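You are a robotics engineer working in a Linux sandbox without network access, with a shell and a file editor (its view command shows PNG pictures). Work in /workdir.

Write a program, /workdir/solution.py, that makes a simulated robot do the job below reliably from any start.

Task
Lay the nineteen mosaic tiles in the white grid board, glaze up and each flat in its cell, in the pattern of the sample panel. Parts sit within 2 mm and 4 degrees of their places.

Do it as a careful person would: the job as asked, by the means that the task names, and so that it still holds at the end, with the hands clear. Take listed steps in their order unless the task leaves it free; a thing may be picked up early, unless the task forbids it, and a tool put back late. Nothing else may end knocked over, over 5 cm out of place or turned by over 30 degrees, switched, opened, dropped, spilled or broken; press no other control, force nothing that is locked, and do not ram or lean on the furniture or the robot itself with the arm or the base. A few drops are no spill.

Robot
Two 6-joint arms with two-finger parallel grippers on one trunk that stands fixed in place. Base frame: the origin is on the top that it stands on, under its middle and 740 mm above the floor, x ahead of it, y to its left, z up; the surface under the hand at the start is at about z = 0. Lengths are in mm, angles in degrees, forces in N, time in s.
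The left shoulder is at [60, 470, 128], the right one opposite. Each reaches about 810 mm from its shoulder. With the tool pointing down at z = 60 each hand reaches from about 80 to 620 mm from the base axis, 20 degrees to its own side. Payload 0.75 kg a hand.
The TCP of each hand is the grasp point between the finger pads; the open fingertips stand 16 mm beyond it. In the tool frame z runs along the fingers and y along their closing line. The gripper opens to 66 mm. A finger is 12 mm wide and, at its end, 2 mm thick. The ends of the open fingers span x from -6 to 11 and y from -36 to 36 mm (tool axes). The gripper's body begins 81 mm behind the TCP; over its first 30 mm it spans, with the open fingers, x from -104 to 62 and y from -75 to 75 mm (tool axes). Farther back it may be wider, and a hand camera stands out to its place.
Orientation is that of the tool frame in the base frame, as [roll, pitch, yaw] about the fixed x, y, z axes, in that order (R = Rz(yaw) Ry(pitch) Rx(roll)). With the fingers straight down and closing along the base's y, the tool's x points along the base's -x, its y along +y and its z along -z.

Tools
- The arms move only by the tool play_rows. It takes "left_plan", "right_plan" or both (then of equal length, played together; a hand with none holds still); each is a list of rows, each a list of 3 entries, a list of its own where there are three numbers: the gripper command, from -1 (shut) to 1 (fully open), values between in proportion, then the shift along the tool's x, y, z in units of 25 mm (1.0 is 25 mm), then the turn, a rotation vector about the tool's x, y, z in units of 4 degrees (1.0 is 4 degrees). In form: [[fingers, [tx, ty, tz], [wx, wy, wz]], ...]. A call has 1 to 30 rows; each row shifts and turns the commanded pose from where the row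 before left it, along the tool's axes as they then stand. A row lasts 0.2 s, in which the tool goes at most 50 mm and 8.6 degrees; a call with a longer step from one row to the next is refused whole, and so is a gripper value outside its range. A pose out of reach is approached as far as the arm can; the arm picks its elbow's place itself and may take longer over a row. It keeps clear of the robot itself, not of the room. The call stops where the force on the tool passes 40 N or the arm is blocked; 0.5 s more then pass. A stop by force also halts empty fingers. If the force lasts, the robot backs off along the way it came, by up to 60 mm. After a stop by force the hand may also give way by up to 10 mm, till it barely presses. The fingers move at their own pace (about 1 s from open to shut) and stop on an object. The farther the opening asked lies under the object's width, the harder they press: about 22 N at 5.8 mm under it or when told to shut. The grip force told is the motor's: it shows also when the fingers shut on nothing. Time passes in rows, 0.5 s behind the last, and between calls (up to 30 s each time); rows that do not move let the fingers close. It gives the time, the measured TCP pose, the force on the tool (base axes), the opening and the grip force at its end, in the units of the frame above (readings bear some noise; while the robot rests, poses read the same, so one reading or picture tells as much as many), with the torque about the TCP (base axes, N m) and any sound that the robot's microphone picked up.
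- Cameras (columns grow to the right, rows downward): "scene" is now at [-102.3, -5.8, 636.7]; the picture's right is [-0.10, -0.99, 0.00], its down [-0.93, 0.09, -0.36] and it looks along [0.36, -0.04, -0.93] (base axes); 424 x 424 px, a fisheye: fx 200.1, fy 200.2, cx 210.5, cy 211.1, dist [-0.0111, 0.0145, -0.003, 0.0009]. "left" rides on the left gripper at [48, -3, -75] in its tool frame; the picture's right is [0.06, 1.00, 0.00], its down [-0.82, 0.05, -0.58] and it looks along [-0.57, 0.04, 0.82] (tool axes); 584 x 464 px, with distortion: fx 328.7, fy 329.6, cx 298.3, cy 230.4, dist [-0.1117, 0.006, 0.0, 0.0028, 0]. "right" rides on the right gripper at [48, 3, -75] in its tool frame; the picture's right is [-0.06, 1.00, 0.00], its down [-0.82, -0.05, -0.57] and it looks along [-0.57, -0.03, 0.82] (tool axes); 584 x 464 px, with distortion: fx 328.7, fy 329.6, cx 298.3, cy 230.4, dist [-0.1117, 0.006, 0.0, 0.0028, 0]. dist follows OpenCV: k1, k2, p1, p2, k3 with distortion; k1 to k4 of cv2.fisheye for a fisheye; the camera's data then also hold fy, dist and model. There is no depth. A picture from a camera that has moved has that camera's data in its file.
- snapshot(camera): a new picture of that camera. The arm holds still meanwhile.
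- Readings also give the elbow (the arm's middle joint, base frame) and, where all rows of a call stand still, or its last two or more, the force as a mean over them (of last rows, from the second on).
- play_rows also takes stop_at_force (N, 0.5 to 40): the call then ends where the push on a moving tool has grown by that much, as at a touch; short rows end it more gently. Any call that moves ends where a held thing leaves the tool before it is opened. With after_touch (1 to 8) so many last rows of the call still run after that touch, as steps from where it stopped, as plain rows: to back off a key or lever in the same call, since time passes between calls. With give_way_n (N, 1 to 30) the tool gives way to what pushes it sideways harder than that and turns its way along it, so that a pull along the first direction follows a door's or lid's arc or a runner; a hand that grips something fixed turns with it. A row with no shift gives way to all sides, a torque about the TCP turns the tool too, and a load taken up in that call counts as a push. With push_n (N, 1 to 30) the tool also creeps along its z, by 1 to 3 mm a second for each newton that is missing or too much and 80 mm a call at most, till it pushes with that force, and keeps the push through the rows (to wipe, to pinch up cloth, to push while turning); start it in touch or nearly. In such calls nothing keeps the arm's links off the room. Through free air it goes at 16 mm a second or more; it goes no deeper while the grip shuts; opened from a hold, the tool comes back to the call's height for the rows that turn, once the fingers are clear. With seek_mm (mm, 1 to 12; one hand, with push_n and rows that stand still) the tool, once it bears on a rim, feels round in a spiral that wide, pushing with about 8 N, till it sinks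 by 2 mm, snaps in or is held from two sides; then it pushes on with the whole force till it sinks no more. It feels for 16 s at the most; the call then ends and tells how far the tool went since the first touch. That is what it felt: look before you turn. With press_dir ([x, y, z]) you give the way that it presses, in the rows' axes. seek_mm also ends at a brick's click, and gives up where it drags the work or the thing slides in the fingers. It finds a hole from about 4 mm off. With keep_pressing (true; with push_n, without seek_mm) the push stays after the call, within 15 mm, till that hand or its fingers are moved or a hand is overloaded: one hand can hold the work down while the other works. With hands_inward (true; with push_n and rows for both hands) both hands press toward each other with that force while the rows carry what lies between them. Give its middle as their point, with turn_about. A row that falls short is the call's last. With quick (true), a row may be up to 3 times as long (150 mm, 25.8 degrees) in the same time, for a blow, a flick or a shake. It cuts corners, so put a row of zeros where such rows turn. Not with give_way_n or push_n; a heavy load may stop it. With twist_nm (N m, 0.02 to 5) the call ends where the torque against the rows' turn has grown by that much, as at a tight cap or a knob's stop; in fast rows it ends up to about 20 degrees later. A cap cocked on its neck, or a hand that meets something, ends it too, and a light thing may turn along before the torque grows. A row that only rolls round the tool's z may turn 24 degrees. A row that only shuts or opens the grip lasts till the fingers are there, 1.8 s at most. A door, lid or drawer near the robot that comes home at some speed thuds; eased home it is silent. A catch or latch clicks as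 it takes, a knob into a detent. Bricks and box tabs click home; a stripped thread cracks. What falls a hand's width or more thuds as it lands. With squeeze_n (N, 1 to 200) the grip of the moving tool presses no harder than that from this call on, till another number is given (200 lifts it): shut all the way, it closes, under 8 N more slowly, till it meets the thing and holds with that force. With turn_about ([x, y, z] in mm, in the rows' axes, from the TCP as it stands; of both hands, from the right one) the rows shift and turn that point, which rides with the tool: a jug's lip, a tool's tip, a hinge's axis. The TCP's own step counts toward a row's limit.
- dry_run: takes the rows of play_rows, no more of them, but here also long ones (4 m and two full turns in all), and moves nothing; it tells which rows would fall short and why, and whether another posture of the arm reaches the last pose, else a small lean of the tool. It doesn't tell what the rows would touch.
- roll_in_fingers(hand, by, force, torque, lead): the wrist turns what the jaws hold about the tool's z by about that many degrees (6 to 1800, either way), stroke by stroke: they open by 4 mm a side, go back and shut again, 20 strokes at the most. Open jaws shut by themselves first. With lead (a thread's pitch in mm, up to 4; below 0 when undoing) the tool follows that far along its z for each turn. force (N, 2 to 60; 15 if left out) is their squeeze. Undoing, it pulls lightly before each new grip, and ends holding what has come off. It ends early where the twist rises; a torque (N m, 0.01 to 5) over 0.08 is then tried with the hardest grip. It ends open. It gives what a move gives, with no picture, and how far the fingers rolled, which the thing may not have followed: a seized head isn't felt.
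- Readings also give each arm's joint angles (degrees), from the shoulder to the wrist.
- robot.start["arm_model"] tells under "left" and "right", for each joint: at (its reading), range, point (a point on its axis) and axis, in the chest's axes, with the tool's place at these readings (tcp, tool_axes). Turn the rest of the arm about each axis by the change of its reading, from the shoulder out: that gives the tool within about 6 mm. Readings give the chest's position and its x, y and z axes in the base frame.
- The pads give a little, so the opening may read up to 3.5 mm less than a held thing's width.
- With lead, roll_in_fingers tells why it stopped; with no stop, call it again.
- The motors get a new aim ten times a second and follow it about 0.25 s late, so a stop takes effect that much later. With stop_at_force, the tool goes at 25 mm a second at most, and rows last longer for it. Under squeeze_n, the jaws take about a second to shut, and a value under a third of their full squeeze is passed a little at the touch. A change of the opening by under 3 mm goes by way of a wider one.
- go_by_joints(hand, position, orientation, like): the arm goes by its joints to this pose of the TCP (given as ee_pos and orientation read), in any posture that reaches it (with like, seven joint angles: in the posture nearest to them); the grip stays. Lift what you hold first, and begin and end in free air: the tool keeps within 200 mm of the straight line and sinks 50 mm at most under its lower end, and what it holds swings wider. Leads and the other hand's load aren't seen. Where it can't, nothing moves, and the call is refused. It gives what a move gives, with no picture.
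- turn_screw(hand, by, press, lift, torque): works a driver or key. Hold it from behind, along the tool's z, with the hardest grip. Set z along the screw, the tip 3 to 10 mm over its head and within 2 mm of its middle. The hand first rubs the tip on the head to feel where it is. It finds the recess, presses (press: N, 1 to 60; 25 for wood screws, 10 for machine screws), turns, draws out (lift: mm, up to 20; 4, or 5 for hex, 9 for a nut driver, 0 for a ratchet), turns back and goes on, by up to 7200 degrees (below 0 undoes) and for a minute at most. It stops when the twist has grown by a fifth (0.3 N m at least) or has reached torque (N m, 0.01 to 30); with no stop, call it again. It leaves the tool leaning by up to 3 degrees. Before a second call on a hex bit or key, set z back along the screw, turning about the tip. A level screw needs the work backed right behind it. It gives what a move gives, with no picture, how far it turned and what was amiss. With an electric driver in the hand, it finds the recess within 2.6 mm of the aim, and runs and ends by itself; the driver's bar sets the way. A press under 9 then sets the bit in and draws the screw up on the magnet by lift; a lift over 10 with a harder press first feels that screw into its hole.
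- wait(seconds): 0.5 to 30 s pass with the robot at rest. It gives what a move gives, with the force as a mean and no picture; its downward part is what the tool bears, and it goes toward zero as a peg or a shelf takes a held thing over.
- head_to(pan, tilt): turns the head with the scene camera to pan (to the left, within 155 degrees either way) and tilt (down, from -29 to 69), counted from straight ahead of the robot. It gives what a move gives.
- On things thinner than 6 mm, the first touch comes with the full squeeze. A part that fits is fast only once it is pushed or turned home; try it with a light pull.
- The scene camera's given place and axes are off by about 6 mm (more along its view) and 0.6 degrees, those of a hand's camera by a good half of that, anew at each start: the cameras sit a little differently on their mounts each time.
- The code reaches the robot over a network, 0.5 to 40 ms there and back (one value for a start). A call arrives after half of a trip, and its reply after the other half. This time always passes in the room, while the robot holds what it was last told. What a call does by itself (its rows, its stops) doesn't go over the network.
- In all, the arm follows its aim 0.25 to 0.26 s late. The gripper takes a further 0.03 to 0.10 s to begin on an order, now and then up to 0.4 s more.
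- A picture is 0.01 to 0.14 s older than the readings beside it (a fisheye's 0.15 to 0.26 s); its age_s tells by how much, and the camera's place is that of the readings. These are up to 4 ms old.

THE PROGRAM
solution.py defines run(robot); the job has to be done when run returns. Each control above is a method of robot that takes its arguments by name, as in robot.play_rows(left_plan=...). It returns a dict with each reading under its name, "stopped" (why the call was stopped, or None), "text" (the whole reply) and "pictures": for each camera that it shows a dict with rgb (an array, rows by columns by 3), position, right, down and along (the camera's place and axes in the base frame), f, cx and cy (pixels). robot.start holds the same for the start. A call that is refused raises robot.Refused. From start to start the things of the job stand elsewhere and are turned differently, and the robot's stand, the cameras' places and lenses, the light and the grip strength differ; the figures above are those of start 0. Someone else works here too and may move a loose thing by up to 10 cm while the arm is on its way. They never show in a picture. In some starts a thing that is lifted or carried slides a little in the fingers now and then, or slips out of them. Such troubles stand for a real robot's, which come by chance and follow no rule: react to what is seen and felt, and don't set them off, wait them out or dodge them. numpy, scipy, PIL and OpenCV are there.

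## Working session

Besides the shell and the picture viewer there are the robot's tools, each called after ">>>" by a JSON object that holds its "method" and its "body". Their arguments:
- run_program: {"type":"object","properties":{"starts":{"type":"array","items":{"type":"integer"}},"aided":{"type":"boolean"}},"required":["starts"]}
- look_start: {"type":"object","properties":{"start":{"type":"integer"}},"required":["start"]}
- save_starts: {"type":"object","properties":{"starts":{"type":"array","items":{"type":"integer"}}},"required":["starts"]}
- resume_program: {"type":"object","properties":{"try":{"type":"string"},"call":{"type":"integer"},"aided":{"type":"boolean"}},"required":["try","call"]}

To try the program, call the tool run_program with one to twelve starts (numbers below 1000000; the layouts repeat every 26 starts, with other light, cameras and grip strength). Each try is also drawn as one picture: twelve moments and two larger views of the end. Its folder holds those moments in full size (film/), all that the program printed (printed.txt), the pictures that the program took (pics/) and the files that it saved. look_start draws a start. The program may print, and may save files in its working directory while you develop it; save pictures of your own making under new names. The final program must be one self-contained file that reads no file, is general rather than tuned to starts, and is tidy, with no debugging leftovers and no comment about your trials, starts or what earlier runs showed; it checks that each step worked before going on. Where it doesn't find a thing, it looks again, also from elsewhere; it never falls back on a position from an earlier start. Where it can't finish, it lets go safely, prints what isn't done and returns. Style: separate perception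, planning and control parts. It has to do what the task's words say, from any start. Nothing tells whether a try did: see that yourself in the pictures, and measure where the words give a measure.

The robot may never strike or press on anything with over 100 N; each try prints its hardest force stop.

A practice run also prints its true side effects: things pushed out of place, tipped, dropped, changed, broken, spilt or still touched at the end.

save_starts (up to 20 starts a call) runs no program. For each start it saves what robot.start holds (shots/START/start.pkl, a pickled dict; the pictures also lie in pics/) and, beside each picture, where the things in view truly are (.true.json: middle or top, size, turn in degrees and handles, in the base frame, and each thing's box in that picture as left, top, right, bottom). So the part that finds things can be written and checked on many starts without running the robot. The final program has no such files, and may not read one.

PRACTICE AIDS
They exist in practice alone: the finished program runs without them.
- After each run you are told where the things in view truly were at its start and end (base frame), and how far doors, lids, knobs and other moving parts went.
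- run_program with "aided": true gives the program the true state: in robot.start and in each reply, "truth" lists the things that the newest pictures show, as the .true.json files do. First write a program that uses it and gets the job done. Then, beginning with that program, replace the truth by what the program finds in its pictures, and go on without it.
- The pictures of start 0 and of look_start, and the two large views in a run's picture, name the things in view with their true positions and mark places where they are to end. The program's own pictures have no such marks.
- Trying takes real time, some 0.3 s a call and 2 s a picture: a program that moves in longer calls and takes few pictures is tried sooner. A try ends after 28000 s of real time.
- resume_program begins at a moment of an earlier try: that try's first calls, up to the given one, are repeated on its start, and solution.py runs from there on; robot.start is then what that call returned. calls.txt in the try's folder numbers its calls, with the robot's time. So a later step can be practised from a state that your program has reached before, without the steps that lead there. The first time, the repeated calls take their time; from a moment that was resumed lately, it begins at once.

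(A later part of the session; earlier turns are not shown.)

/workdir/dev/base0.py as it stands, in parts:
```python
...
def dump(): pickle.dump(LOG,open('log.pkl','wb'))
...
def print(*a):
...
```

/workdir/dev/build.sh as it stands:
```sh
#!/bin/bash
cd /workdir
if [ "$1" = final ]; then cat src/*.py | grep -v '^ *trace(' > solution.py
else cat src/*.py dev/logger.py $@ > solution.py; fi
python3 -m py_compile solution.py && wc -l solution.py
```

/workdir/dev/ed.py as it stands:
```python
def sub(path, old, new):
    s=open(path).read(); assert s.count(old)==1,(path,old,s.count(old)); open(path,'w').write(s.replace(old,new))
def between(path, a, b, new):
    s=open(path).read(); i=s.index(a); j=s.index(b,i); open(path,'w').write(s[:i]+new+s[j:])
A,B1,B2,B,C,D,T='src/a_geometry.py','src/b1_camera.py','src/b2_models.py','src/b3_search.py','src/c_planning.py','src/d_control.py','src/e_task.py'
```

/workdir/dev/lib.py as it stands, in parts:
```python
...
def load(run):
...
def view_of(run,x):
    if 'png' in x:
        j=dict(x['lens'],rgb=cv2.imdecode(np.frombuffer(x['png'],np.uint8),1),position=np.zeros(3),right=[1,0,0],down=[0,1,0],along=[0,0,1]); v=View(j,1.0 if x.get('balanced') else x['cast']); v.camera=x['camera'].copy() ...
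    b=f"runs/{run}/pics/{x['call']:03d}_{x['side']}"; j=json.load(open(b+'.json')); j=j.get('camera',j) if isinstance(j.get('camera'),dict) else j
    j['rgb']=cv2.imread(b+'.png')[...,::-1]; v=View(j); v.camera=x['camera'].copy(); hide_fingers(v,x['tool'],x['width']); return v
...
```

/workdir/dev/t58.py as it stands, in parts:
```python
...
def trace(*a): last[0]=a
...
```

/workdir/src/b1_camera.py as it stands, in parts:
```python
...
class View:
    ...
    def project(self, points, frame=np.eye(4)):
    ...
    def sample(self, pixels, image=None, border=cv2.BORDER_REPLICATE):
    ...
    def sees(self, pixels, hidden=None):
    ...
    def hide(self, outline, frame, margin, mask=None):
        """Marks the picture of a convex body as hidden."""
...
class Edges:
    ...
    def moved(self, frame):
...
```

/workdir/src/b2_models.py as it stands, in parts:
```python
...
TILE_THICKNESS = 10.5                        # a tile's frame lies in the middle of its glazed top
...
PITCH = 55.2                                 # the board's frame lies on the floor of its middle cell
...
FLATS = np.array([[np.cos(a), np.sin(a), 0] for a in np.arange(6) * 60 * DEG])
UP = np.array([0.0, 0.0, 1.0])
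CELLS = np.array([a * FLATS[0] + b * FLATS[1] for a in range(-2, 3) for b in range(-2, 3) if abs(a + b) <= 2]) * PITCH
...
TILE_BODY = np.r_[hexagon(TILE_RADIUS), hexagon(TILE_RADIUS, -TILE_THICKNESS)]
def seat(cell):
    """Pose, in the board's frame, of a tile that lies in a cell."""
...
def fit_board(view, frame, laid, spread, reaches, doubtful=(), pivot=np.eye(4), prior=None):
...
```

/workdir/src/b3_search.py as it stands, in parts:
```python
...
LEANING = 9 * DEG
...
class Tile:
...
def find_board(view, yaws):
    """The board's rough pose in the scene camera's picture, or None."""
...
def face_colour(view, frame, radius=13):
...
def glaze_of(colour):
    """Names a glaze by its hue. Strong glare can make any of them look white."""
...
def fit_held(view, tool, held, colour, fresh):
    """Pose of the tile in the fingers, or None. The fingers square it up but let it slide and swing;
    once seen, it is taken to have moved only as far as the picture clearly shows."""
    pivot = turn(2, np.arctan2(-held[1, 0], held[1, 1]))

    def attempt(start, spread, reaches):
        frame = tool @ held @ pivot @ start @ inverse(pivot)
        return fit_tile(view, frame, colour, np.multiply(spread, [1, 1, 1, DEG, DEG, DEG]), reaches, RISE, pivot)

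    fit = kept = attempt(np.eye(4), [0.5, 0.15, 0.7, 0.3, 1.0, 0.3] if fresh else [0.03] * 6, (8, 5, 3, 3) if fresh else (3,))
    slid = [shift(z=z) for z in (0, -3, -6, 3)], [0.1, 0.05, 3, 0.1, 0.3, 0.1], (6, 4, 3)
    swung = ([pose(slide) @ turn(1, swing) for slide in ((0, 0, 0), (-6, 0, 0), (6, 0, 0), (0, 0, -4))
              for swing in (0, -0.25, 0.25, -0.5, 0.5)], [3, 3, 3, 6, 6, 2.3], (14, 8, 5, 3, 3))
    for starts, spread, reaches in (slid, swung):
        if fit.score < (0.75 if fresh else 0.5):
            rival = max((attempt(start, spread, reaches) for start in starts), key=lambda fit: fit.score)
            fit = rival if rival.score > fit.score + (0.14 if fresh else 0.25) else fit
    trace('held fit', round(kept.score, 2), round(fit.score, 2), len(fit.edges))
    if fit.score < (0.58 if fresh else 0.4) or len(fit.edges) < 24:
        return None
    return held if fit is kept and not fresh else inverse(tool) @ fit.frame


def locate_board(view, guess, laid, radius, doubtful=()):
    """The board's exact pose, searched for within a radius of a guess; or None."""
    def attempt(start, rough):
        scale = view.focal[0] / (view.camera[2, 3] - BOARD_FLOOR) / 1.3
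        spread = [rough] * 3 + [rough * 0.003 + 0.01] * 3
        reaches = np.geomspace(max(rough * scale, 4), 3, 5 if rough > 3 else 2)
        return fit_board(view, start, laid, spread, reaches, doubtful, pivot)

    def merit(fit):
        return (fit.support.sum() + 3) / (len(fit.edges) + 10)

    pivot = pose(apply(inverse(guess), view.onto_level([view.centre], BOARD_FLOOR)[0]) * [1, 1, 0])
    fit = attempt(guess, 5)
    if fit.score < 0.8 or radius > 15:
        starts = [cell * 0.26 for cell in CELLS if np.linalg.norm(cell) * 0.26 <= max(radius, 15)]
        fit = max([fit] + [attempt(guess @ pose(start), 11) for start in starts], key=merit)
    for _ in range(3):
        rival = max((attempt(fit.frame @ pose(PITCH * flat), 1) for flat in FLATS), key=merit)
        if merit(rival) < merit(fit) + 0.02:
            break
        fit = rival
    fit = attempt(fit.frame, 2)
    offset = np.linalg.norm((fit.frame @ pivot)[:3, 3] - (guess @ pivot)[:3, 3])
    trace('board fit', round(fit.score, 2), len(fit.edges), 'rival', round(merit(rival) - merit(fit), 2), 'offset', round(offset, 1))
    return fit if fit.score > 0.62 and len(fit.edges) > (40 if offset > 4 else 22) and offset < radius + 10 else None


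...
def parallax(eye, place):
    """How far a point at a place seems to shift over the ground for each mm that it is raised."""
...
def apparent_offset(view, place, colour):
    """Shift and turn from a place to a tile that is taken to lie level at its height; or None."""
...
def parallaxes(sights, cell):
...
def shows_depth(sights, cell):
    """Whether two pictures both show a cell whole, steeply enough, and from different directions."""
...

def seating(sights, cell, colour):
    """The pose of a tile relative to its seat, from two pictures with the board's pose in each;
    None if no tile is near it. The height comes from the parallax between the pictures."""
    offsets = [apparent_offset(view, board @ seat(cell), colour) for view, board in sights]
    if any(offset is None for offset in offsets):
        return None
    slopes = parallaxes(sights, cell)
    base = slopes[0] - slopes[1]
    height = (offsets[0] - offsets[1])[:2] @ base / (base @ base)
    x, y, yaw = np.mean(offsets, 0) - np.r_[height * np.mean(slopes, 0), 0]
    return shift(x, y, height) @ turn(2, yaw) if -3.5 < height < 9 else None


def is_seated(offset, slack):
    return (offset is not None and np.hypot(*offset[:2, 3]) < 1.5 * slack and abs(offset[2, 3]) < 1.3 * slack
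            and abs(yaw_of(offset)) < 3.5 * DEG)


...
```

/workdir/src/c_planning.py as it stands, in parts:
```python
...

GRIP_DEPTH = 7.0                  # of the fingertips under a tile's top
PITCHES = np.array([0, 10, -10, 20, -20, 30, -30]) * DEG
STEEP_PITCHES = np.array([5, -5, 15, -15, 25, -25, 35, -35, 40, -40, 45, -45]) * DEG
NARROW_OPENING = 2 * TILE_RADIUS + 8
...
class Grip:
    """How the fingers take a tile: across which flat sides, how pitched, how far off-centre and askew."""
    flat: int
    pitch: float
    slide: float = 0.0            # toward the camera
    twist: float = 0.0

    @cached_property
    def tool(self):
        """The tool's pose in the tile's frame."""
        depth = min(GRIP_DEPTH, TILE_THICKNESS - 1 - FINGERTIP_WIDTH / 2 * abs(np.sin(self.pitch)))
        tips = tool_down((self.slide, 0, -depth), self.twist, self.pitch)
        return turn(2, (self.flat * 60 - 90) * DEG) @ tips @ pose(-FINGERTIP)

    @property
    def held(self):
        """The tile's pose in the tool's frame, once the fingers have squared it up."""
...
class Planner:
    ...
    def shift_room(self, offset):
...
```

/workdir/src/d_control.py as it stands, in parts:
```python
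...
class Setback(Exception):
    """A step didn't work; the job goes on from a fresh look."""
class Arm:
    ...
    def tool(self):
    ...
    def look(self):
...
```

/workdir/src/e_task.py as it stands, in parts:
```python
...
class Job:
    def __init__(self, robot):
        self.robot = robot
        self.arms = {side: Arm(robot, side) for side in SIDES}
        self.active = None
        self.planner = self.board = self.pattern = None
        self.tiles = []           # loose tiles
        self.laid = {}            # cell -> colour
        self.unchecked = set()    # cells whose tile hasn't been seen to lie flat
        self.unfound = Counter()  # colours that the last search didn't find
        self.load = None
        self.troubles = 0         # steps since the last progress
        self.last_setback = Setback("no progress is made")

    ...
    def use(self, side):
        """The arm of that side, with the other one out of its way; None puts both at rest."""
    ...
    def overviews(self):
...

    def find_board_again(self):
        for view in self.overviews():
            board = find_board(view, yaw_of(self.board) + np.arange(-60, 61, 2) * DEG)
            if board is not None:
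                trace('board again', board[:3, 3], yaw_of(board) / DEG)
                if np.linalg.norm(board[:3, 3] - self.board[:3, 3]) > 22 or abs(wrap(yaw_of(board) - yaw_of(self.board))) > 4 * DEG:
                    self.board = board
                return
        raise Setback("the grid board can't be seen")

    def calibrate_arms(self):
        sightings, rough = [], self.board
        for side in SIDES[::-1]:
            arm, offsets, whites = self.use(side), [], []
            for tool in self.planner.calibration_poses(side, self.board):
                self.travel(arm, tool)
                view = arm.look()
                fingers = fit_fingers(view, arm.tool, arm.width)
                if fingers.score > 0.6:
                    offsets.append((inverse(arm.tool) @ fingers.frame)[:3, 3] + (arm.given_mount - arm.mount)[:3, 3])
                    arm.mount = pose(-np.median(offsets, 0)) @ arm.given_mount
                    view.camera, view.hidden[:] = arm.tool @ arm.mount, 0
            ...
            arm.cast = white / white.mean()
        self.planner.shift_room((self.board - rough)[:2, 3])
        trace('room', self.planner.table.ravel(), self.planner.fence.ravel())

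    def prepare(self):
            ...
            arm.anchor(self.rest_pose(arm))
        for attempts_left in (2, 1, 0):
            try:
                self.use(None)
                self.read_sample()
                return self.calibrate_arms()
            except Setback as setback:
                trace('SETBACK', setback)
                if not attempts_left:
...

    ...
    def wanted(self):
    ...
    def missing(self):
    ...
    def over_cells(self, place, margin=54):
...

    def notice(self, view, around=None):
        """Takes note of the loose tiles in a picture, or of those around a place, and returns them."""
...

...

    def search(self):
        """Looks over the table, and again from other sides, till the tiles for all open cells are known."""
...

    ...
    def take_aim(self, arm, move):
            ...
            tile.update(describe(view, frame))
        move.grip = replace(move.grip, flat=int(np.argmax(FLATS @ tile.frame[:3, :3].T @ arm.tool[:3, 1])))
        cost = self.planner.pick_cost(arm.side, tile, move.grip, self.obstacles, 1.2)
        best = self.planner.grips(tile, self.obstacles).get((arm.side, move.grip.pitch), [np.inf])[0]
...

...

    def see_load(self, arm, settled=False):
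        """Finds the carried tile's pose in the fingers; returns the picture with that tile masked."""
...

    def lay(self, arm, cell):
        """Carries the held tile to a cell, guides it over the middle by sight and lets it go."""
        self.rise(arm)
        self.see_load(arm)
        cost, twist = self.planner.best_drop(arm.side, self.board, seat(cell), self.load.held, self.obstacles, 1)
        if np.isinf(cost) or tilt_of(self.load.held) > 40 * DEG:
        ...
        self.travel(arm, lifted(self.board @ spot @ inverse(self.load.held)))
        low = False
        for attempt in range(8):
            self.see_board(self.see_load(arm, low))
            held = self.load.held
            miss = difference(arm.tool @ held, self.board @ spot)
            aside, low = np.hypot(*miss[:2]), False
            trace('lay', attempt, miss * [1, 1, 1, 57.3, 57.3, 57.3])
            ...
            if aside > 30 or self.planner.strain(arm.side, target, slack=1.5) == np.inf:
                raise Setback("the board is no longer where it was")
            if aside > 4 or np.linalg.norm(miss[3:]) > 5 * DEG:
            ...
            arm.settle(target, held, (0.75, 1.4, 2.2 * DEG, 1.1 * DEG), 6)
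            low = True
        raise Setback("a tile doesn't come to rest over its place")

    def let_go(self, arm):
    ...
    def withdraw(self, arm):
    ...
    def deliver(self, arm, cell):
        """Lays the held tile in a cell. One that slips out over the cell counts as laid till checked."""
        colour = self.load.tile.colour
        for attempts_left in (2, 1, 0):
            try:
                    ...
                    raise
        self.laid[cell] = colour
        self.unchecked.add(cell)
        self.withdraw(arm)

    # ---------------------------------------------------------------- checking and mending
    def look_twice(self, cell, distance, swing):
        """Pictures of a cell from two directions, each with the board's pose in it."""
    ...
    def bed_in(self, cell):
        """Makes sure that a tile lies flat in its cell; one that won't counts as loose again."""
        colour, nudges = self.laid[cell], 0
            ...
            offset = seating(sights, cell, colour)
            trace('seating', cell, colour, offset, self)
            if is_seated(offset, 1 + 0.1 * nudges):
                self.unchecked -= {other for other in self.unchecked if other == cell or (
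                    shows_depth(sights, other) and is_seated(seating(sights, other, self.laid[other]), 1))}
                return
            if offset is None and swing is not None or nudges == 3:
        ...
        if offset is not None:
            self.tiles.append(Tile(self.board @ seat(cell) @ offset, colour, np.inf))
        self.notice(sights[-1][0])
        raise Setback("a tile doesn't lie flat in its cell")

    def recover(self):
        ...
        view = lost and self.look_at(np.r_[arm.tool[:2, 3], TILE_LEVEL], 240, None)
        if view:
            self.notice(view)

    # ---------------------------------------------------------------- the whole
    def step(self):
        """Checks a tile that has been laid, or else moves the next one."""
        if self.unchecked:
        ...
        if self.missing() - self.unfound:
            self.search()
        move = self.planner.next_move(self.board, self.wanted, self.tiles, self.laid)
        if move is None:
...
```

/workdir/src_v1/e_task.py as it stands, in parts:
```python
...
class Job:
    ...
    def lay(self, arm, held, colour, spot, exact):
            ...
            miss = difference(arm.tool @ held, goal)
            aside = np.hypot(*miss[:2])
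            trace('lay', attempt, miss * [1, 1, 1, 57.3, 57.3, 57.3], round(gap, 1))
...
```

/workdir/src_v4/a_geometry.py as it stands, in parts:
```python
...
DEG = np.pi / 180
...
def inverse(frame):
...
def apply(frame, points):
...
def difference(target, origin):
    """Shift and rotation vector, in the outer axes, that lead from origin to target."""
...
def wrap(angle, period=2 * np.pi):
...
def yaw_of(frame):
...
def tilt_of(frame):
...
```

```bash
cd /workdir && cat > /tmp/e1.py <<'E'
exec(open('dev/ed.py').read())
# held fit thresholds
sub(B,"if fit.score < (0.75 if fresh else 0.5):","if fit.score < (0.75 if fresh else 0.41):")
sub(B,"if fit.score < (0.58 if fresh else 0.4) or","if fit.score < (0.58 if fresh else 0.33) or")
# board: sure
sub(B,'''def locate_board(view, guess, laid, radius, doubtful=()):
    """The board's exact pose, searched for within a radius of a guess; or None."""''',
'''def locate_board(view, guess, laid, radius, doubtful=(), sure=False):
    """The board's exact pose, searched for within a radius of a guess; or None. Unless the guess
    is sure, the picture must not fit better with the board moved by a whole cell."""''')
sub(B,'''        if merit(rival) < merit(fit) + 0.02:
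            break''','''        if sure or merit(rival) < merit(fit) + 0.02:
            break''')
# grip depth
sub(C,'''    twist: float = 0.0

    @cached''','''    twist: float = 0.0
    depth: float = GRIP_DEPTH

    @cached''')
sub(C,"depth = min(GRIP_DEPTH, TILE_THICKNESS","depth = min(self.depth, TILE_THICKNESS")
sub(C,'''GRIP_DEPTH = 7.0                  # of the fingertips under a tile's top
''','''GRIP_DEPTH = 7.0                  # of the fingertips under a tile's top
SHALLOW_DEPTH = 4.8               # the same, where they have to stay over the board's ribs
''')
sub(C,'"""How the fingers take a tile: across which flat sides, how pitched, how far off-centre and askew."""','"""How the fingers take a tile: across which flat sides, how pitched, off-centre, askew and deep."""')
sub(T,'''        move.grip = replace(move.grip, flat=int(np.argmax(FLATS @ tile.frame[:3, :3].T @ arm.tool[:3, 1])))
''','''        sunk = self.over_cells(tile.place, 8) and tilt_of(tile.frame) < LEANING
        move.grip = replace(move.grip, flat=int(np.argmax(FLATS @ tile.frame[:3, :3].T @ arm.tool[:3, 1])),
                            depth=SHALLOW_DEPTH if sunk else GRIP_DEPTH)
''')
between(T,"    def see_load(","    def lay(",'''    def see_load(self, arm, fresh=False):
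        """Finds the carried tile's pose in the fingers; returns the picture with that tile masked.
        A fresh look also names its glaze anew, of which only orange is beyond doubt from afar."""
        view, tile = arm.look(), self.load.tile
        held = fit_held(view, arm.tool, self.load.held, tile.colour, fresh) if arm.holds_tile else None
        if held is None:
            raise Setback("the tile in the fingers can't be made out")
        self.load.held = held
        if fresh and tile.colour != "orange":
            tile.colour = glaze_of(face_colour(view, arm.tool @ held))
        view.hide(TILE_BODY, arm.tool @ held, 4)
        trace('held', arm, held)
        return view

    def see_board(self, view, doubtful=()):
        fit = locate_board(view, self.board, self.laid, 10, doubtful)
        if fit is None:
            self.find_board_again()
            fit = locate_board(view, self.board, self.laid, 20, doubtful, sure=True)
        if fit is None:
            raise Setback("the board can't be made out from the hand")
        self.board = fit.frame
        trace('board', fit.frame[:3, 3], round(yaw_of(fit.frame) / DEG, 2), round(tilt_of(fit.frame) / DEG, 2))

''')
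sub(T,'''        self.see_load(arm)
        cost, twist''','''        self.see_load(arm, fresh=True)
        if self.load.tile.colour != self.pattern[cell]:
            raise Setback("the tile in the fingers has another glaze than it seemed to have")
        cost, twist''')
sub(T,'''        low = False
        for attempt in range(8):
            self.see_board(self.see_load(arm, low))''','''        for attempt in range(8):
            self.see_board(self.see_load(arm))''')
sub(T,"aside, low = np.hypot(*miss[:2]), False","aside = np.hypot(*miss[:2])")
sub(T,'''6)
            low = True
''','''6)
''')
sub(T,'raise Setback("the board is no longer where it was")','raise Setback("the cell or the tile has moved too far for the planned way")')
sub(T,'''        colour = self.load.tile.colour
        for attempts_left''','''        for attempts_left''')
sub(T,'''        self.laid[cell] = colour
        self.unchecked.add(cell)
        self.withdraw(arm)
''','''        self.count_as_laid(cell)
        self.withdraw(arm)
''')
sub(T,'''    def notice(self, view, around=None):''','''    def count_as_laid(self, cell):
        self.laid[cell] = self.pattern[cell]
        self.unchecked.add(cell)

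    def adopt(self, tiles):
        """Leaves tiles that have fallen into a cell of their colour there, to be checked like laid ones."""
        for tile, (cell, colour) in itertools.product(set(tiles), self.wanted.items()):
            offset = inverse(self.board @ seat(cell)) @ tile.frame
            if (tile.colour == colour and np.hypot(*offset[:2, 3]) < 5 and tilt_of(offset) < 15 * DEG
                    and abs(wrap(yaw_of(offset), 60 * DEG)) < 8 * DEG):
                trace('ADOPTED', cell, colour)
                self.tiles.remove(tile)
                self.count_as_laid(cell)

    def notice(self, view, around=None):''')
sub(T,'''    def search(self):''','''    def search_cells(self):
        """A white tile that has fallen into a cell differs from the empty cell only by its height."""
        unseen = set(self.wanted)
        while unseen and self.missing()["white"]:
            sights = self.look_twice(min(unseen), 200, None)
            shown = {cell for cell in unseen if cell == min(unseen) or shows_depth(sights, cell)}
            unseen -= shown
            for cell in shown:
                place, offset = self.board @ seat(cell), seating(sights, cell, "white")
                if offset is not None and all(np.linalg.norm((tile.frame - place)[:2, 3]) > 36 for tile in self.tiles):
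                    self.tiles.append(Tile(place @ offset, glaze_in(sights, cell), np.inf, in_cell=True))
                    trace('IN CELL', cell, offset[:3, 3])
                    self.adopt(self.tiles[-1:])

    def search(self):''')
sub(T,'''            self.use(None)
            self.find_board_again()
        self.unfound''','''            self.use(None)
            self.find_board_again()
            if swing > 0:
                self.search_cells()
        self.unfound''')
sub(T,'''            trace('seating', cell, colour, offset, self)
''','''            trace('seating', cell, colour, offset, self)
            if offset is not None and glaze_in(sights, cell) not in (colour, "white"):
                colour = glaze_in(sights, cell)
                break
''')
sub(T,"self.tiles.append(Tile(self.board @ seat(cell) @ offset, colour, np.inf))","self.tiles.append(Tile(self.board @ seat(cell) @ offset, colour, np.inf, in_cell=True))")
sub(T,'''"""Makes sure that a tile lies flat in its cell; one that won't counts as loose again."""''','''"""Makes sure that the right tile lies flat in its cell; any other counts as loose again."""''')
sub(T,'''raise Setback("a tile doesn't lie flat in its cell")''','''raise Setback("a cell doesn't show its tile lying flat")''')
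sub(T,'''        if view:
            self.notice(view)
''','''        if view:
            self.adopt(self.notice(view))
''')
sub(B,'''def is_seated(''','''def glaze_in(sights, cell):
    """The glaze that the pictures show in a cell; white only if they all do."""
    return min(glaze_of(face_colour(view, board @ seat(cell))) for view, board in sights)


def is_seated(''')
sub(B,'''    return min(glaze_of(face_colour(view, board @ seat(cell))) for view, board in sights)
''','''    glazes = [glaze_of(face_colour(view, board @ seat(cell))) for view, board in sights]
    return next((glaze for glaze in glazes if glaze != "white"), "white")
''')
# scene correction
sub(T,'''        self.planner = self.board = self.pattern = None
''','''        self.planner = self.board = self.pattern = None
        self.scene_fix = None     # leads from where the scene camera shows the board to where it is
''')
between(T,"    def find_board_again(","    def calibrate_arms(",'''    def find_board_again(self):
        """Looks with the head whether the board has been moved."""
        for view in self.overviews():
            board = find_board(view, yaw_of(self.board) + np.arange(-60, 61, 2) * DEG)
            if board is not None:
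                change = difference(self.scene_fix @ board, self.board)
                trace('board again', change[:2], change[5] / DEG)
                if np.hypot(*change[:2]) > 18 or abs(change[5]) > 4 * DEG:
                    self.board = self.scene_fix @ board
                return
        raise Setback("the grid board can't be seen")

''')
sub(T,'''        self.planner.shift_room((self.board - rough)[:2, 3])
''','''        self.scene_fix = self.board @ inverse(rough)
        self.planner.shift_room((self.board - rough)[:2, 3])
''')
E
python3 /tmp/e1.py && python3 dev/lint.py | grep -v ^unused; dev/build.sh; python3 dev/t58.py | tail -32
```

```text
1991 solution.py
first 12 637 w 0.67 0.86 [-0.4  0.6 -6.2  2.5 -0.4 -0.1]
first 13 150 g 0.49 0.79 [ 0.  -0.  -2.1 -0.  -0.   0. ]
first 2 145 g 0.63 0.98 [ 1.1 -0.4 -6.1 -3.4 -4.9  0.4]
first 2 169 b 0.3 0.73 [ 0.2  0.4 -7.6 -4.7 12.4  0.3]
first 2 1023 g 0.67 0.99 [ 1.2  0.2 -7.2  0.9  1.4 -0.2]
first 20 151 b 0.6 0.98 [  1.1   0.4 -12.1  -0.1   3.7  -0.2]
first 20 426 b 0.5 0.92 [-0.   0.  -0.9  0.1  0.  -0. ]
first 4 798 g 0.58 0.97 [ 2.1  0.2 -8.1 -3.7  0.4  0.9]
first 6 698 b 0.42 0.92 [-0.5 -0.2 -2.6 -4.7  3.2 -2.2]
first 7 790 b 0.48 0.98 [-0.5 -0.3 -3.6 36.3  0.2  0.2]
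first 7 809 b 0.46 0.97 [-1.4 -0.3 -4.7 29.6 -0.1 -0.3]
first 7 829 b 0.41 0.95 [-0.5 -0.2 -5.4 24.8 -1.3  0.2]
first 8 759 g 0.52 0.95 [-2.8  0.  -7.  -0.3 -1.1 -0.3]
first 9 112 b 0.53 0.92 [-0.1 -0.  -2.   0.1 -0.  -0. ]
first 9 622 w 0.72 0.88 [-2.   0.4 -5.3  1.1  0.3  0.2]
0 x [-3.24 -1.88 -1.2  -0.34  0.67  1.36  2.07]
0 y [-0.37 -0.23 -0.15  0.01  0.14  0.2   0.41]
0 z [-12.07  -8.25  -7.76  -6.96  -5.78  -3.14  -0.91]
0 pitch [-4.73 -2.58 -0.89 -0.21  0.34  0.84 36.26]
0 roll [-4.95 -0.72 -0.13 -0.    0.11  2.21 12.39]
0 yaw [-2.17 -0.27 -0.09 -0.01  0.1   0.26  0.87]
0 score [0.73 0.82 0.9  0.97 0.99 0.99 0.99]
kept [  2   5   1   3  12  42  93 118 168 132]
1 x [-2.   -1.76 -1.33 -0.44  0.36  1.15  1.45]
1 y [-0.86 -0.17 -0.12 -0.05  0.14  0.48  0.59]
1 z [-8.53 -7.89 -7.37 -6.64 -5.69 -5.19 -5.01]
1 pitch [-5.15 -2.17 -0.96 -0.24  0.38  0.85  2.55]
1 roll [-4.53 -0.6  -0.11 -0.02  0.1   0.13  0.34]
1 yaw [-0.9  -0.13 -0.05  0.01  0.07  0.16  0.24]
1 score [0.71 0.73 0.76 0.86 0.93 0.95 0.97]
kept [ 1  2  2  1 18 48 88 65 49  5]
17 855
```

```bash
cd /workdir && cat > /tmp/e2.py <<'E'
exec(open('dev/ed.py').read())
sub(T,'''            self.find_board_again()
            if swing > 0:
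                self.search_cells()
''','''            self.find_board_again()
        self.search_cells()
''')
sub(T,'''            self.search()
        move =''','''            return self.search()
        move =''')
sub(T,'"""Checks a tile that has been laid, or else moves the next one."""','"""Checks a tile that has been laid, or looks for missing ones, or else moves the next one."""')
E
python3 /tmp/e2.py; cat > dev/t61.py <<'E'
exec(open('dev/lib.py').read())
n=0;bad=0; H=[]
for run in ['016_start2','016_start16','016_start19','016_start22']:
    L=load(run)['looks']
    for i,x in enumerate(L):
        if 'seating' not in x or 'seating' in L[i-1] or i%3: continue
        cell=x['seating'][0]; sights=[]
        for y in (L[i-1],x):
            v=view_of(run,y); f=locate_board(v,y['board'],y['laid'],10,[cell])
            if f is None: break
            sights.append((v,f.frame))
        else:
            for c in range(19):
                if c not in x['laid'] and shows_depth(sights,c):
                    o=seating(sights,c,'white'); n+=1
                    if o is not None: bad+=1; print(run,x['call'],c,o[:3,3])
print(n,bad)
E
time python3 dev/t61.py
```

```text
Traceback (most recent call last):
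  File "/workdir/dev/t61.py", line 4, in <module>
    L=load(run)['looks']
      ~~~~^^^^^
  File "<string>", line 20, in load
EOFError: Ran out of input

real	0m0.773s
user	0m0.803s
sys	0m0.140s
```

```bash
cd /workdir && ls -la runs/016*/log.pkl runs/013*/log.pkl; ls runs/016_start2; ls runs/016_start2/pics | wc -l; df -h . | tail -1; du -sh runs; cat dev/raw.py dev/show.py
```

```text
-rw-r--r-- 1 agent agent 117316633 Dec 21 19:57 runs/013_start0/log.pkl
-rw-r--r-- 1 agent agent  77072445 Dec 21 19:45 runs/013_start11/log.pkl
-rw-r--r-- 1 agent agent  81462324 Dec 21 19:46 runs/013_start12/log.pkl
-rw-r--r-- 1 agent agent  77145653 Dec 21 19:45 runs/013_start13/log.pkl
-rw-r--r-- 1 agent agent 106812887 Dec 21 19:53 runs/013_start2/log.pkl
-rw-r--r-- 1 agent agent  89709541 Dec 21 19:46 runs/013_start20/log.pkl
-rw-r--r-- 1 agent agent  72437060 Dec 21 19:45 runs/013_start4/log.pkl
-rw-r--r-- 1 agent agent  86255723 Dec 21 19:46 runs/013_start5/log.pkl
-rw-r--r-- 1 agent agent  77959798 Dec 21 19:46 runs/013_start6/log.pkl
-rw-r--r-- 1 agent agent  91749108 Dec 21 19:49 runs/013_start7/log.pkl
-rw-r--r-- 1 agent agent  82972709 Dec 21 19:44 runs/013_start8/log.pkl
-rw-r--r-- 1 agent agent  77086280 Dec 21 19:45 runs/013_start9/log.pkl
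-rw-r--r-- 1 agent agent   7700186 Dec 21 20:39 runs/016_start13/log.pkl
-rw-r--r-- 1 agent agent  10905060 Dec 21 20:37 runs/016_start15/log.pkl
-rw-r--r-- 1 agent agent   7612187 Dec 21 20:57 runs/016_start16/log.pkl
-rw-r--r-- 1 agent agent   8164878 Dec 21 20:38 runs/016_start17/log.pkl
-rw-r--r-- 1 agent agent   9103551 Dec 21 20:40 runs/016_start18/log.pkl
-rw-r--r-- 1 agent agent   8269675 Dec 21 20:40 runs/016_start19/log.pkl
-rw-r--r-- 1 agent agent   8176176 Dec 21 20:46 runs/016_start2/log.pkl
-rw-r--r-- 1 agent agent   8295721 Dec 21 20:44 runs/016_start21/log.pkl
-rw-r--r-- 1 agent agent   9662527 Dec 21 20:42 runs/016_start22/log.pkl
-rw-r--r-- 1 agent agent   7411001 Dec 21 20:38 runs/016_start23/log.pkl
-rw-r--r-- 1 agent agent   9634102 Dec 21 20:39 runs/016_start4/log.pkl
-rw-r--r-- 1 agent agent  12854688 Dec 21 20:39 runs/016_start9/log.pkl
calls.txt
film
film.png
log.pkl
out.txt
pics
printed.txt
solution.py
662
/dev/vda        252G  6.1G   76G   8% /
4.1G	runs
import sys,glob,cv2,numpy as np
sys.path.insert(0,'dev'); from mont import mont
def picmap(run):
    calls=[int(l.split()[0]) for l in open(f'runs/{run}/calls.txt') if 'snapshot' in l]
    fs=sorted([f for f in glob.glob(f'runs/{run}/pics/*.png') if '/000_' not in f],key=lambda f:int(f.split('/')[-1].split('_')[0]))
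    return dict(zip(calls,fs))
if __name__=='__main__':
  sc=float(sys.argv[1]); cols=int(sys.argv[2]); ims=[]; labs=[]
  for a in sys.argv[3:]:
    if ':' in a: run,a=a.split(':')
    M=picmap(run); c=min(M,key=lambda c:abs(c-int(a)))
    ims.append(cv2.resize((255*(cv2.imread(M[c])/255)**.75).astype(np.uint8),(584,464))); labs.append(run[4:]+':'+str(c))
  mont(ims,'v/a.png',cols,sc,labs)
exec(open('dev/lib.py').read())
# show.py scale cols run:call ...
sc=float(sys.argv[1]); cols=int(sys.argv[2]); ims=[]; labs=[]; C={}
for a in sys.argv[3:]:
    if ':' in a: run,a=a.split(':')
    if run not in C: C[run]=load(run)
    x=min(C[run]['looks'],key=lambda x:abs(x['call']-int(a))); ims.append(draw(view_of(run,x),[],1,mask=False)); labs.append(f"{run[4:]}:{x['call']}")
mont(ims,'v/a.png',cols,sc,labs)
```

```bash
cd /workdir && sed -i "s/\['016_start2','016_start16','016_start19','016_start22'\]/['013_start2','013_start6','013_start11','013_start20']/; s/ or i%3//" dev/t61.py && time python3 dev/t61.py; tail -3 runs/016_start2/out.txt; tail -5 runs/016_start2/printed.txt | cut -c1-300; diff <(sed -n '/^import pickle/,$p' runs/016_start2/solution.py) <(sed -n '/^import pickle/,$p' dev/logger.py) | cut -c1-400
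```

```text
013_start2 159 3 [-1.01 -2.32 -3.12]
013_start2 191 14 [ 0.65 -3.28 -0.97]
013_start2 191 18 [ 0.16 -2.66 -2.09]
013_start2 644 15 [ 1.18 -3.76 -0.14]
013_start2 695 10 [ 0.27 -3.07 -2.34]
013_start2 695 15 [ 0.56 -1.96 -3.18]
013_start2 751 5 [ 1.43 -1.48 -1.49]
013_start2 835 5 [ 0.47 -2.   -1.97]
013_start6 77 14 [ 2.16  1.46 -2.2 ]
013_start6 77 17 [ 2.11  2.38 -1.32]
013_start6 168 12 [ 2.73  2.67 -2.13]
013_start6 168 13 [ 2.03 -0.37 -2.13]
013_start6 168 16 [1.68 3.4  0.06]
013_start6 217 14 [ 2.19  0.07 -2.93]
013_start6 259 13 [ 2.45  2.42 -1.16]
013_start6 284 12 [ 2.38 -1.25 -1.91]
013_start6 304 9 [ 2.05  2.96 -0.95]
013_start6 314 9 [ 2.78  0.78 -3.14]
013_start6 349 8 [ 1.9  -0.91 -3.07]
013_start6 399 5 [ 2.19  2.96 -0.66]
013_start6 429 4 [ 2.23  1.47 -2.11]
013_start6 429 8 [ 2.62  2.79 -0.39]
013_start6 496 4 [ 2.48  2.27 -1.67]
013_start6 596 1 [ 3.82 -4.62  0.71]
013_start6 744 0 [ 1.7  -1.14 -2.28]
013_start11 76 17 [ 1.89  3.67 -0.03]
013_start11 98 15 [ 1.67 -2.12 -2.72]
013_start11 155 13 [ 1.62 -2.11 -0.96]
013_start11 250 12 [ 1.55 -0.79 -3.05]
013_start11 491 1 [ 1.44  0.4  -2.94]
013_start11 665 0 [-0.25  0.86 -2.45]
013_start11 665 1 [-0.7   0.05 -0.54]
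013_start11 748 0 [-0.86 -0.25  0.3 ]
013_start20 81 12 [ 3.19 -0.82 -1.41]
013_start20 268 18 [-2.06 -1.84 -1.99]
013_start20 329 3 [ 3.42 -1.11 -1.01]
013_start20 353 3 [ 4.25 -0.43 -0.15]
013_start20 390 4 [-0.48 -2.54 -3.37]
013_start20 445 0 [-0.4  -2.41 -2.94]
013_start20 473 15 [ 1.03 -3.3  -0.8 ]
013_start20 496 10 [-0.99 -2.16 -3.28]
013_start20 496 15 [ 0.04 -2.49 -2.41]
013_start20 529 5 [ 1.44 -1.66 -1.33]
013_start20 550 1 [-0.59 -2.47 -3.3 ]
013_start20 705 11 [ 1.1  -3.34 -0.7 ]
013_start20 801 1 [ 1.87 -1.05 -1.59]
112 46
[1161]   apparent green 0.82 42 [-0.1 -0.7] 0.3
[1161] SEATING 18 green [-0.3 -0.  -1. ] [0.  0.  0.3] true [209.0, 108.0, 21.0] tilt 0
[1163] END 19 1705 s real 238 s cpu
  File "solution.py", line 1905, in run
    finally: pickle.dump(LOG,open('log.pkl','wb'))
             ~~~~~~~~~~~^^^^^^^^^^^^^^^^^^^^^^^^^^
_pickle.PicklingError: Can't pickle <class '<run_path>.Grip'>: import of module '<run_path>' failed
39c39
<         if LOG['looks']: LOG['looks'][-1]['notes'].append((tag,[x if not isinstance(x,Exception) else str(x) for x in a]))
---
>         if LOG['looks']: LOG['looks'][-1]['notes'].append((tag,[x if isinstance(x,(int,float,str,np.ndarray,np.generic)) else str(x) for x in a]))
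real	3m5.935s
user	3m2.269s
sys	0m2.488s
```

```bash
cd /workdir && rm -f v/a.png; python3 dev/show.py 1 3 013_start11:665 663 748 746 013_start6:349 347
```

```text
(no output)
```

View /workdir/v/a.png

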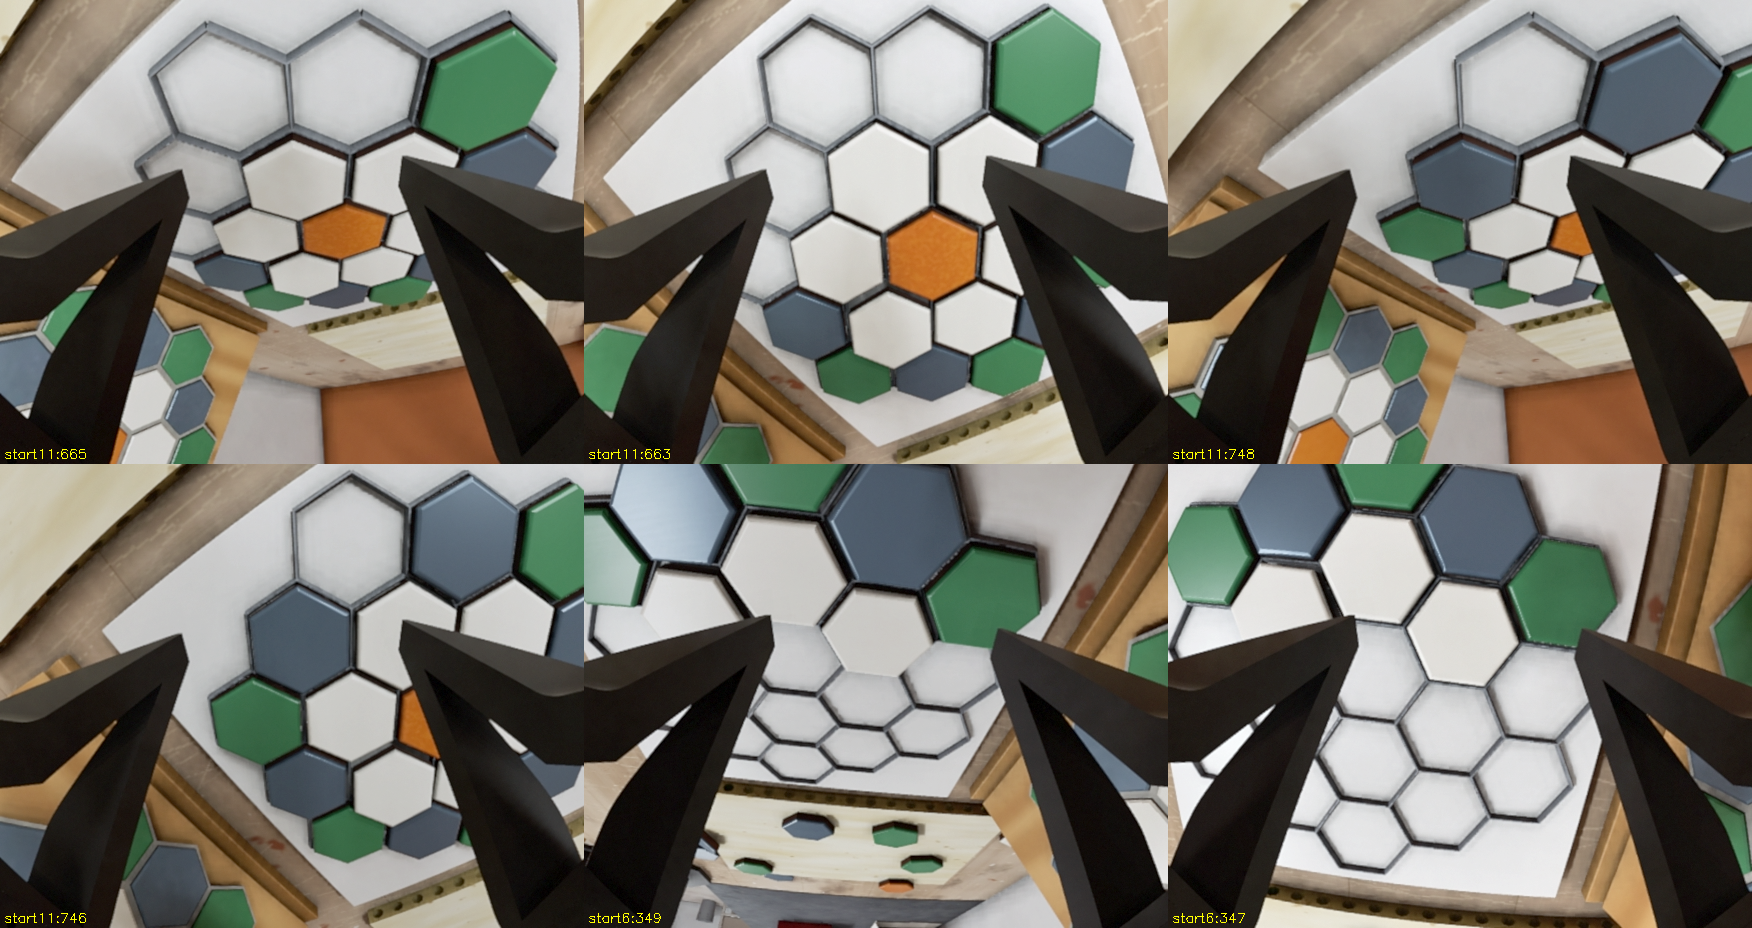

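```bash
cd /workdir && cat > dev/t62.py <<'E'
exec(open('dev/lib.py').read())
last=[]
def trace(*a):
    if a[0]=='apparent': last.append(a[2])
out=[]
for run in sys.argv[2:]:
    L=load(run)['looks']
    for i,x in enumerate(L):
        if 'seating' not in x or 'seating' in L[i-1]: continue
        cell=x['seating'][0]; sights=[]
        for y in (L[i-1],x):
            v=view_of(run,y); f=fit_board(v,y['board'],y['laid'],[4]*3+[.02]*3,(8,5,3,3),[cell])
            if f.score<.7: break
            sights.append((v,f.frame))
        else:
            for c in range(19):
                if x['laid'].get(c,'white')=='white' and (shows_depth(sights,c) or c==cell):
                    last.clear(); o=seating(sights,c,'white')
                    ribs=[]
                    for v,b in sights:
                        eye=apply(inverse(b),v.camera[:3,3]); 
                        normal=np.repeat(FLATS,5,0); along=np.cross(UP,normal)
                        pts=CELLS[c]+normal*PITCH/2+along*np.tile([-9,-4.5,0,4.5,9],6)[:,None]
                        ribs.append(face_colour(v,b@seat(c)))
                    out.append(dict(run=run,call=x['call'],cell=c,own=c==cell,tile=c in x['laid'],offset=o,scores=list(last),col=ribs,cast=x['cast'],bal=x.get('balanced')))
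pickle.dump(out,open(sys.argv[1],'wb'))
E
(python3 dev/t62.py dev/e0.pkl 013_start2 013_start6 013_start11 013_start20 013_start4 013_start5 & python3 dev/t62.py dev/e1.pkl 013_start0 013_start7 013_start8 013_start9 013_start12 013_start13; wait)
cat > dev/t63.py <<'E'
exec(open('dev/lib.py').read())
S=sum((pickle.load(open(f,'rb')) for f in glob.glob('dev/e?.pkl')),[])
q=[0,2,10,50,90,98,100]
for t in (0,1):
    X=[s for s in S if s['tile']==t]; Y=[s for s in X if s['offset'] is not None]
    print('tile',t,len(X),len(Y),'seated',sum(is_seated(s['offset'],1) for s in Y))
    print(' min score',np.percentile([min(s['scores']) for s in Y],q),' max',np.percentile([max(s['scores']) for s in Y],q))
    print(' h',np.percentile([s['offset'][2,3] for s in Y],q))
    print(' warm',np.percentile([np.mean([100*np.log(c[0]/c[2]) for c in s['col']]) for s in X],q))
for r in sorted({s['run'] for s in S}):
    print(r,*[np.percentile([np.mean([100*np.log(c[0]/c[2]) for c in s['col']]) for s in S if s['tile']==t and s['run']==r],[0,50,100]) for t in (0,1)],[s for s in S if s['run']==r][0]['bal'])
E
python3 dev/t63.py
```

```text
tile 0 347 170 seated 6
 min score [0.52 0.57 0.61 0.71 0.81 0.86 0.9 ]  max [0.68 0.74 0.77 0.81 0.87 0.91 0.92]
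 h [-3.5  -3.38 -2.96 -1.89 -0.15  0.57  1.74]
 warm [-1.81 -1.24 -0.76 -0.24  0.38  0.89  2.4 ]
tile 1 305 304 seated 281
 min score [0.51 0.55 0.65 0.81 0.89 0.92 0.95]  max [0.61 0.68 0.75 0.9  0.96 0.98 0.99]
 h [-1.82 -1.19 -0.96 -0.44  0.28  1.42  2.57]
 warm [-0.49  1.57  2.35  3.35  5.28  6.98 10.31]
013_start0 [-0.89 -0.21  0.49] [1.57 3.34 6.78] True
013_start11 [-1.5  -0.46  0.79] [1.68 3.88 7.68] True
013_start12 [-1.08 -0.5  -0.14] [0.91 2.7  8.04] True
013_start13 [-1.39 -0.07  0.81] [ 1.68  3.68 10.31] True
013_start2 [-0.51 -0.09  1.11] [-0.49  3.51  5.6 ] True
013_start20 [-0.82 -0.27  0.44] [2.72 3.2  5.22] True
013_start4 [-1.02 -0.02  1.57] [2.91 3.56 6.15] True
013_start5 [-0.85 -0.43  2.21] [1.43 3.72 7.5 ] True
013_start6 [-1.7  -0.36  2.4 ] [1.96 4.02 6.92] True
013_start7 [-1.81 -0.75  0.11] [1.77 2.43 4.09] True
013_start8 [-1.01 -0.42  0.25] [2.57 3.2  8.09] True
013_start9 [-0.68 -0.11  0.75] [3.03 4.18 6.35] True
```

```bash
cd /workdir && cat > dev/t64.py <<'E'
exec(open('dev/lib.py').read())
out=[]
def far(sights,cell):
    shades=[]; 
    for (view, board), slope in zip(sights, parallaxes(sights, cell)):
        far = FLATS[np.argsort(FLATS[:, :2] @ slope)[-2:]]
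        points = (far * (PITCH / 2 - 1.2) + 1.5 * UP)[:, None] + np.cross(UP, far)[:, None] * np.linspace(-9, 9, 5)[:, None]
        pixels = view.project(CELLS[cell] + points.reshape(-1, 3), board)
        s=view.sample(pixels)[view.sees(pixels)].mean(1) / face_colour(view, board @ seat(cell)).mean()
        shades.append((np.median(s) if len(s) else np.nan,np.linalg.norm(slope)))
    return shades
for run in sys.argv[2:]:
    L=load(run)['looks']
    for i,x in enumerate(L):
        if 'seating' not in x or 'seating' in L[i-1]: continue
        cell=x['seating'][0]; sights=[]
        for y in (L[i-1],x):
            v=view_of(run,y); f=fit_board(v,y['board'],y['laid'],[4]*3+[.02]*3,(8,5,3,3),[cell])
            if f.score<.7: break
            sights.append((v,f.frame))
        else:
            for c in range(19):
                if x['laid'].get(c,'white')=='white' and (shows_depth(sights,c) or c==cell):
                    out.append(dict(run=run,call=x['call'],cell=c,own=c==cell,tile=c in x['laid'],far=far(sights,c),warm=np.mean([100*np.log(k[0]/k[2]) for k in [face_colour(v,b@seat(c)) for v,b in sights]])))
pickle.dump(out,open(sys.argv[1],'wb'))
E
(python3 dev/t64.py dev/f0.pkl 013_start2 013_start6 013_start11 013_start20 013_start4 013_start5 & python3 dev/t64.py dev/f1.pkl 013_start0 013_start7 013_start8 013_start9 013_start12 013_start13; wait)
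cat > dev/t65.py <<'E'
exec(open('dev/lib.py').read())
S=sum((pickle.load(open(f,'rb')) for f in glob.glob('dev/f[01].pkl')),[])
q=[0,2,10,50,90,98,100]
for s in S: s['m']=np.nanmax([a for a,b in s['far']]); s['steep']=max(s['far'],key=lambda a:a[1])
for t in (0,1):
    X=[s for s in S if s['tile']==t]
    print(t,len(X),'max',np.percentile([s['m'] for s in X],q),'steep',np.nanpercentile([s['steep'][0] for s in X],q),'slope',np.percentile([s['steep'][1] for s in X],q))
for s in S:
    if (s['tile'] and (s['m']<.88 or s['warm']<1.3)) or (not s['tile'] and (s['m']>.75 or s['warm']>1.3)): print(s['run'],s['call'],s['cell'],s['own'],s['tile'],np.array(s['far']).ravel(),round(s['warm'],1))
E
python3 dev/t65.py
```

```text
0 347 max [0.1  0.12 0.17 0.3  0.42 0.48 0.56] steep [0.06 0.1  0.13 0.25 0.37 0.45 0.51] slope [0.35 0.41 0.65 1.05 1.11 1.28 1.3 ]
1 305 max [0.9  0.95 0.98 1.   1.04 1.07 1.13] steep [0.86 0.92 0.97 1.   1.02 1.05 1.07] slope [0.36 0.4  0.45 0.73 1.13 1.16 1.2 ]
013_start12 818 4 False True [1.01 0.45 0.98 1.16] 1.2
013_start12 822 5 False True [1.03 0.45 0.99 1.14] 0.9
013_start2 894 10 True True [1.   0.47 0.32 0.26] -0.5
013_start2 904 10 True True [0.99 0.46 1.   0.7 ] 0.6
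013_start6 596 7 False False [0.3  0.54 0.21 0.73] 2.4
013_start4 586 6 False False [0.43 0.51 0.36 0.98] 1.6
013_start5 172 14 False False [0.35 0.5  0.18 0.7 ] 2.2
```

```bash
cd /workdir && cat > /tmp/e3.py <<'E'
exec(open('dev/ed.py').read())
s=open(B).read()
i=s.index('def glaze_in('); j=s.index('def is_seated(')
g=s[i:j]; s=s[:i]+s[j:]
s=s.replace('def seating(sights',g+'''def shows_far_ribs(view, board, cell):
    """Whether the dark ribs on a cell's far side show, which a tile in it would hide."""
    slope = parallax(apply(inverse(board), view.camera[:3, 3]), seat(cell)[:3, 3])
    far = FLATS[np.argsort(FLATS[:, :2] @ slope)[-2:]]
    ribs = [CELLS[cell] + flat * (PITCH / 2 - 1.2) + 1.5 * UP + np.cross(UP, flat) * along
            for flat in far for along in np.linspace(-9, 9, 5)]
    pixels = view.project(ribs, board)
    dark = view.sample(pixels).mean(1) < 0.7 * face_colour(view, board @ seat(cell)).mean()
    return dark[view.sees(pixels)].sum() >= view.sees(pixels).sum() / 2


def seating(sights''')
s=s.replace('''    offsets = [apparent_offset(view, board @ seat(cell), colour) for view, board in sights]
''','''    if glaze_in(sights, cell) == "white" and all(shows_far_ribs(view, board, cell) for view, board in sights):
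        return None
    offsets = [apparent_offset(view, board @ seat(cell), colour) for view, board in sights]
''')
open(B,'w').write(s)
E
python3 /tmp/e3.py; python3 dev/lint.py | grep -v ^unused; (python3 dev/t62.py dev/e0.pkl 013_start2 013_start6 013_start11 & python3 dev/t62.py dev/e1.pkl 013_start0 013_start7 013_start8; wait); python3 - <<'E'
import pickle
for t in (0,1):
    S=[s for f in ('dev/e0.pkl','dev/e1.pkl') for s in pickle.load(open(f,'rb')) if s['tile']==t]; print(t,len(S),sum(s['offset'] is not None for s in S))
E
dev/build.sh
```

```text
0 173 0
1 163 163
2003 solution.py
```

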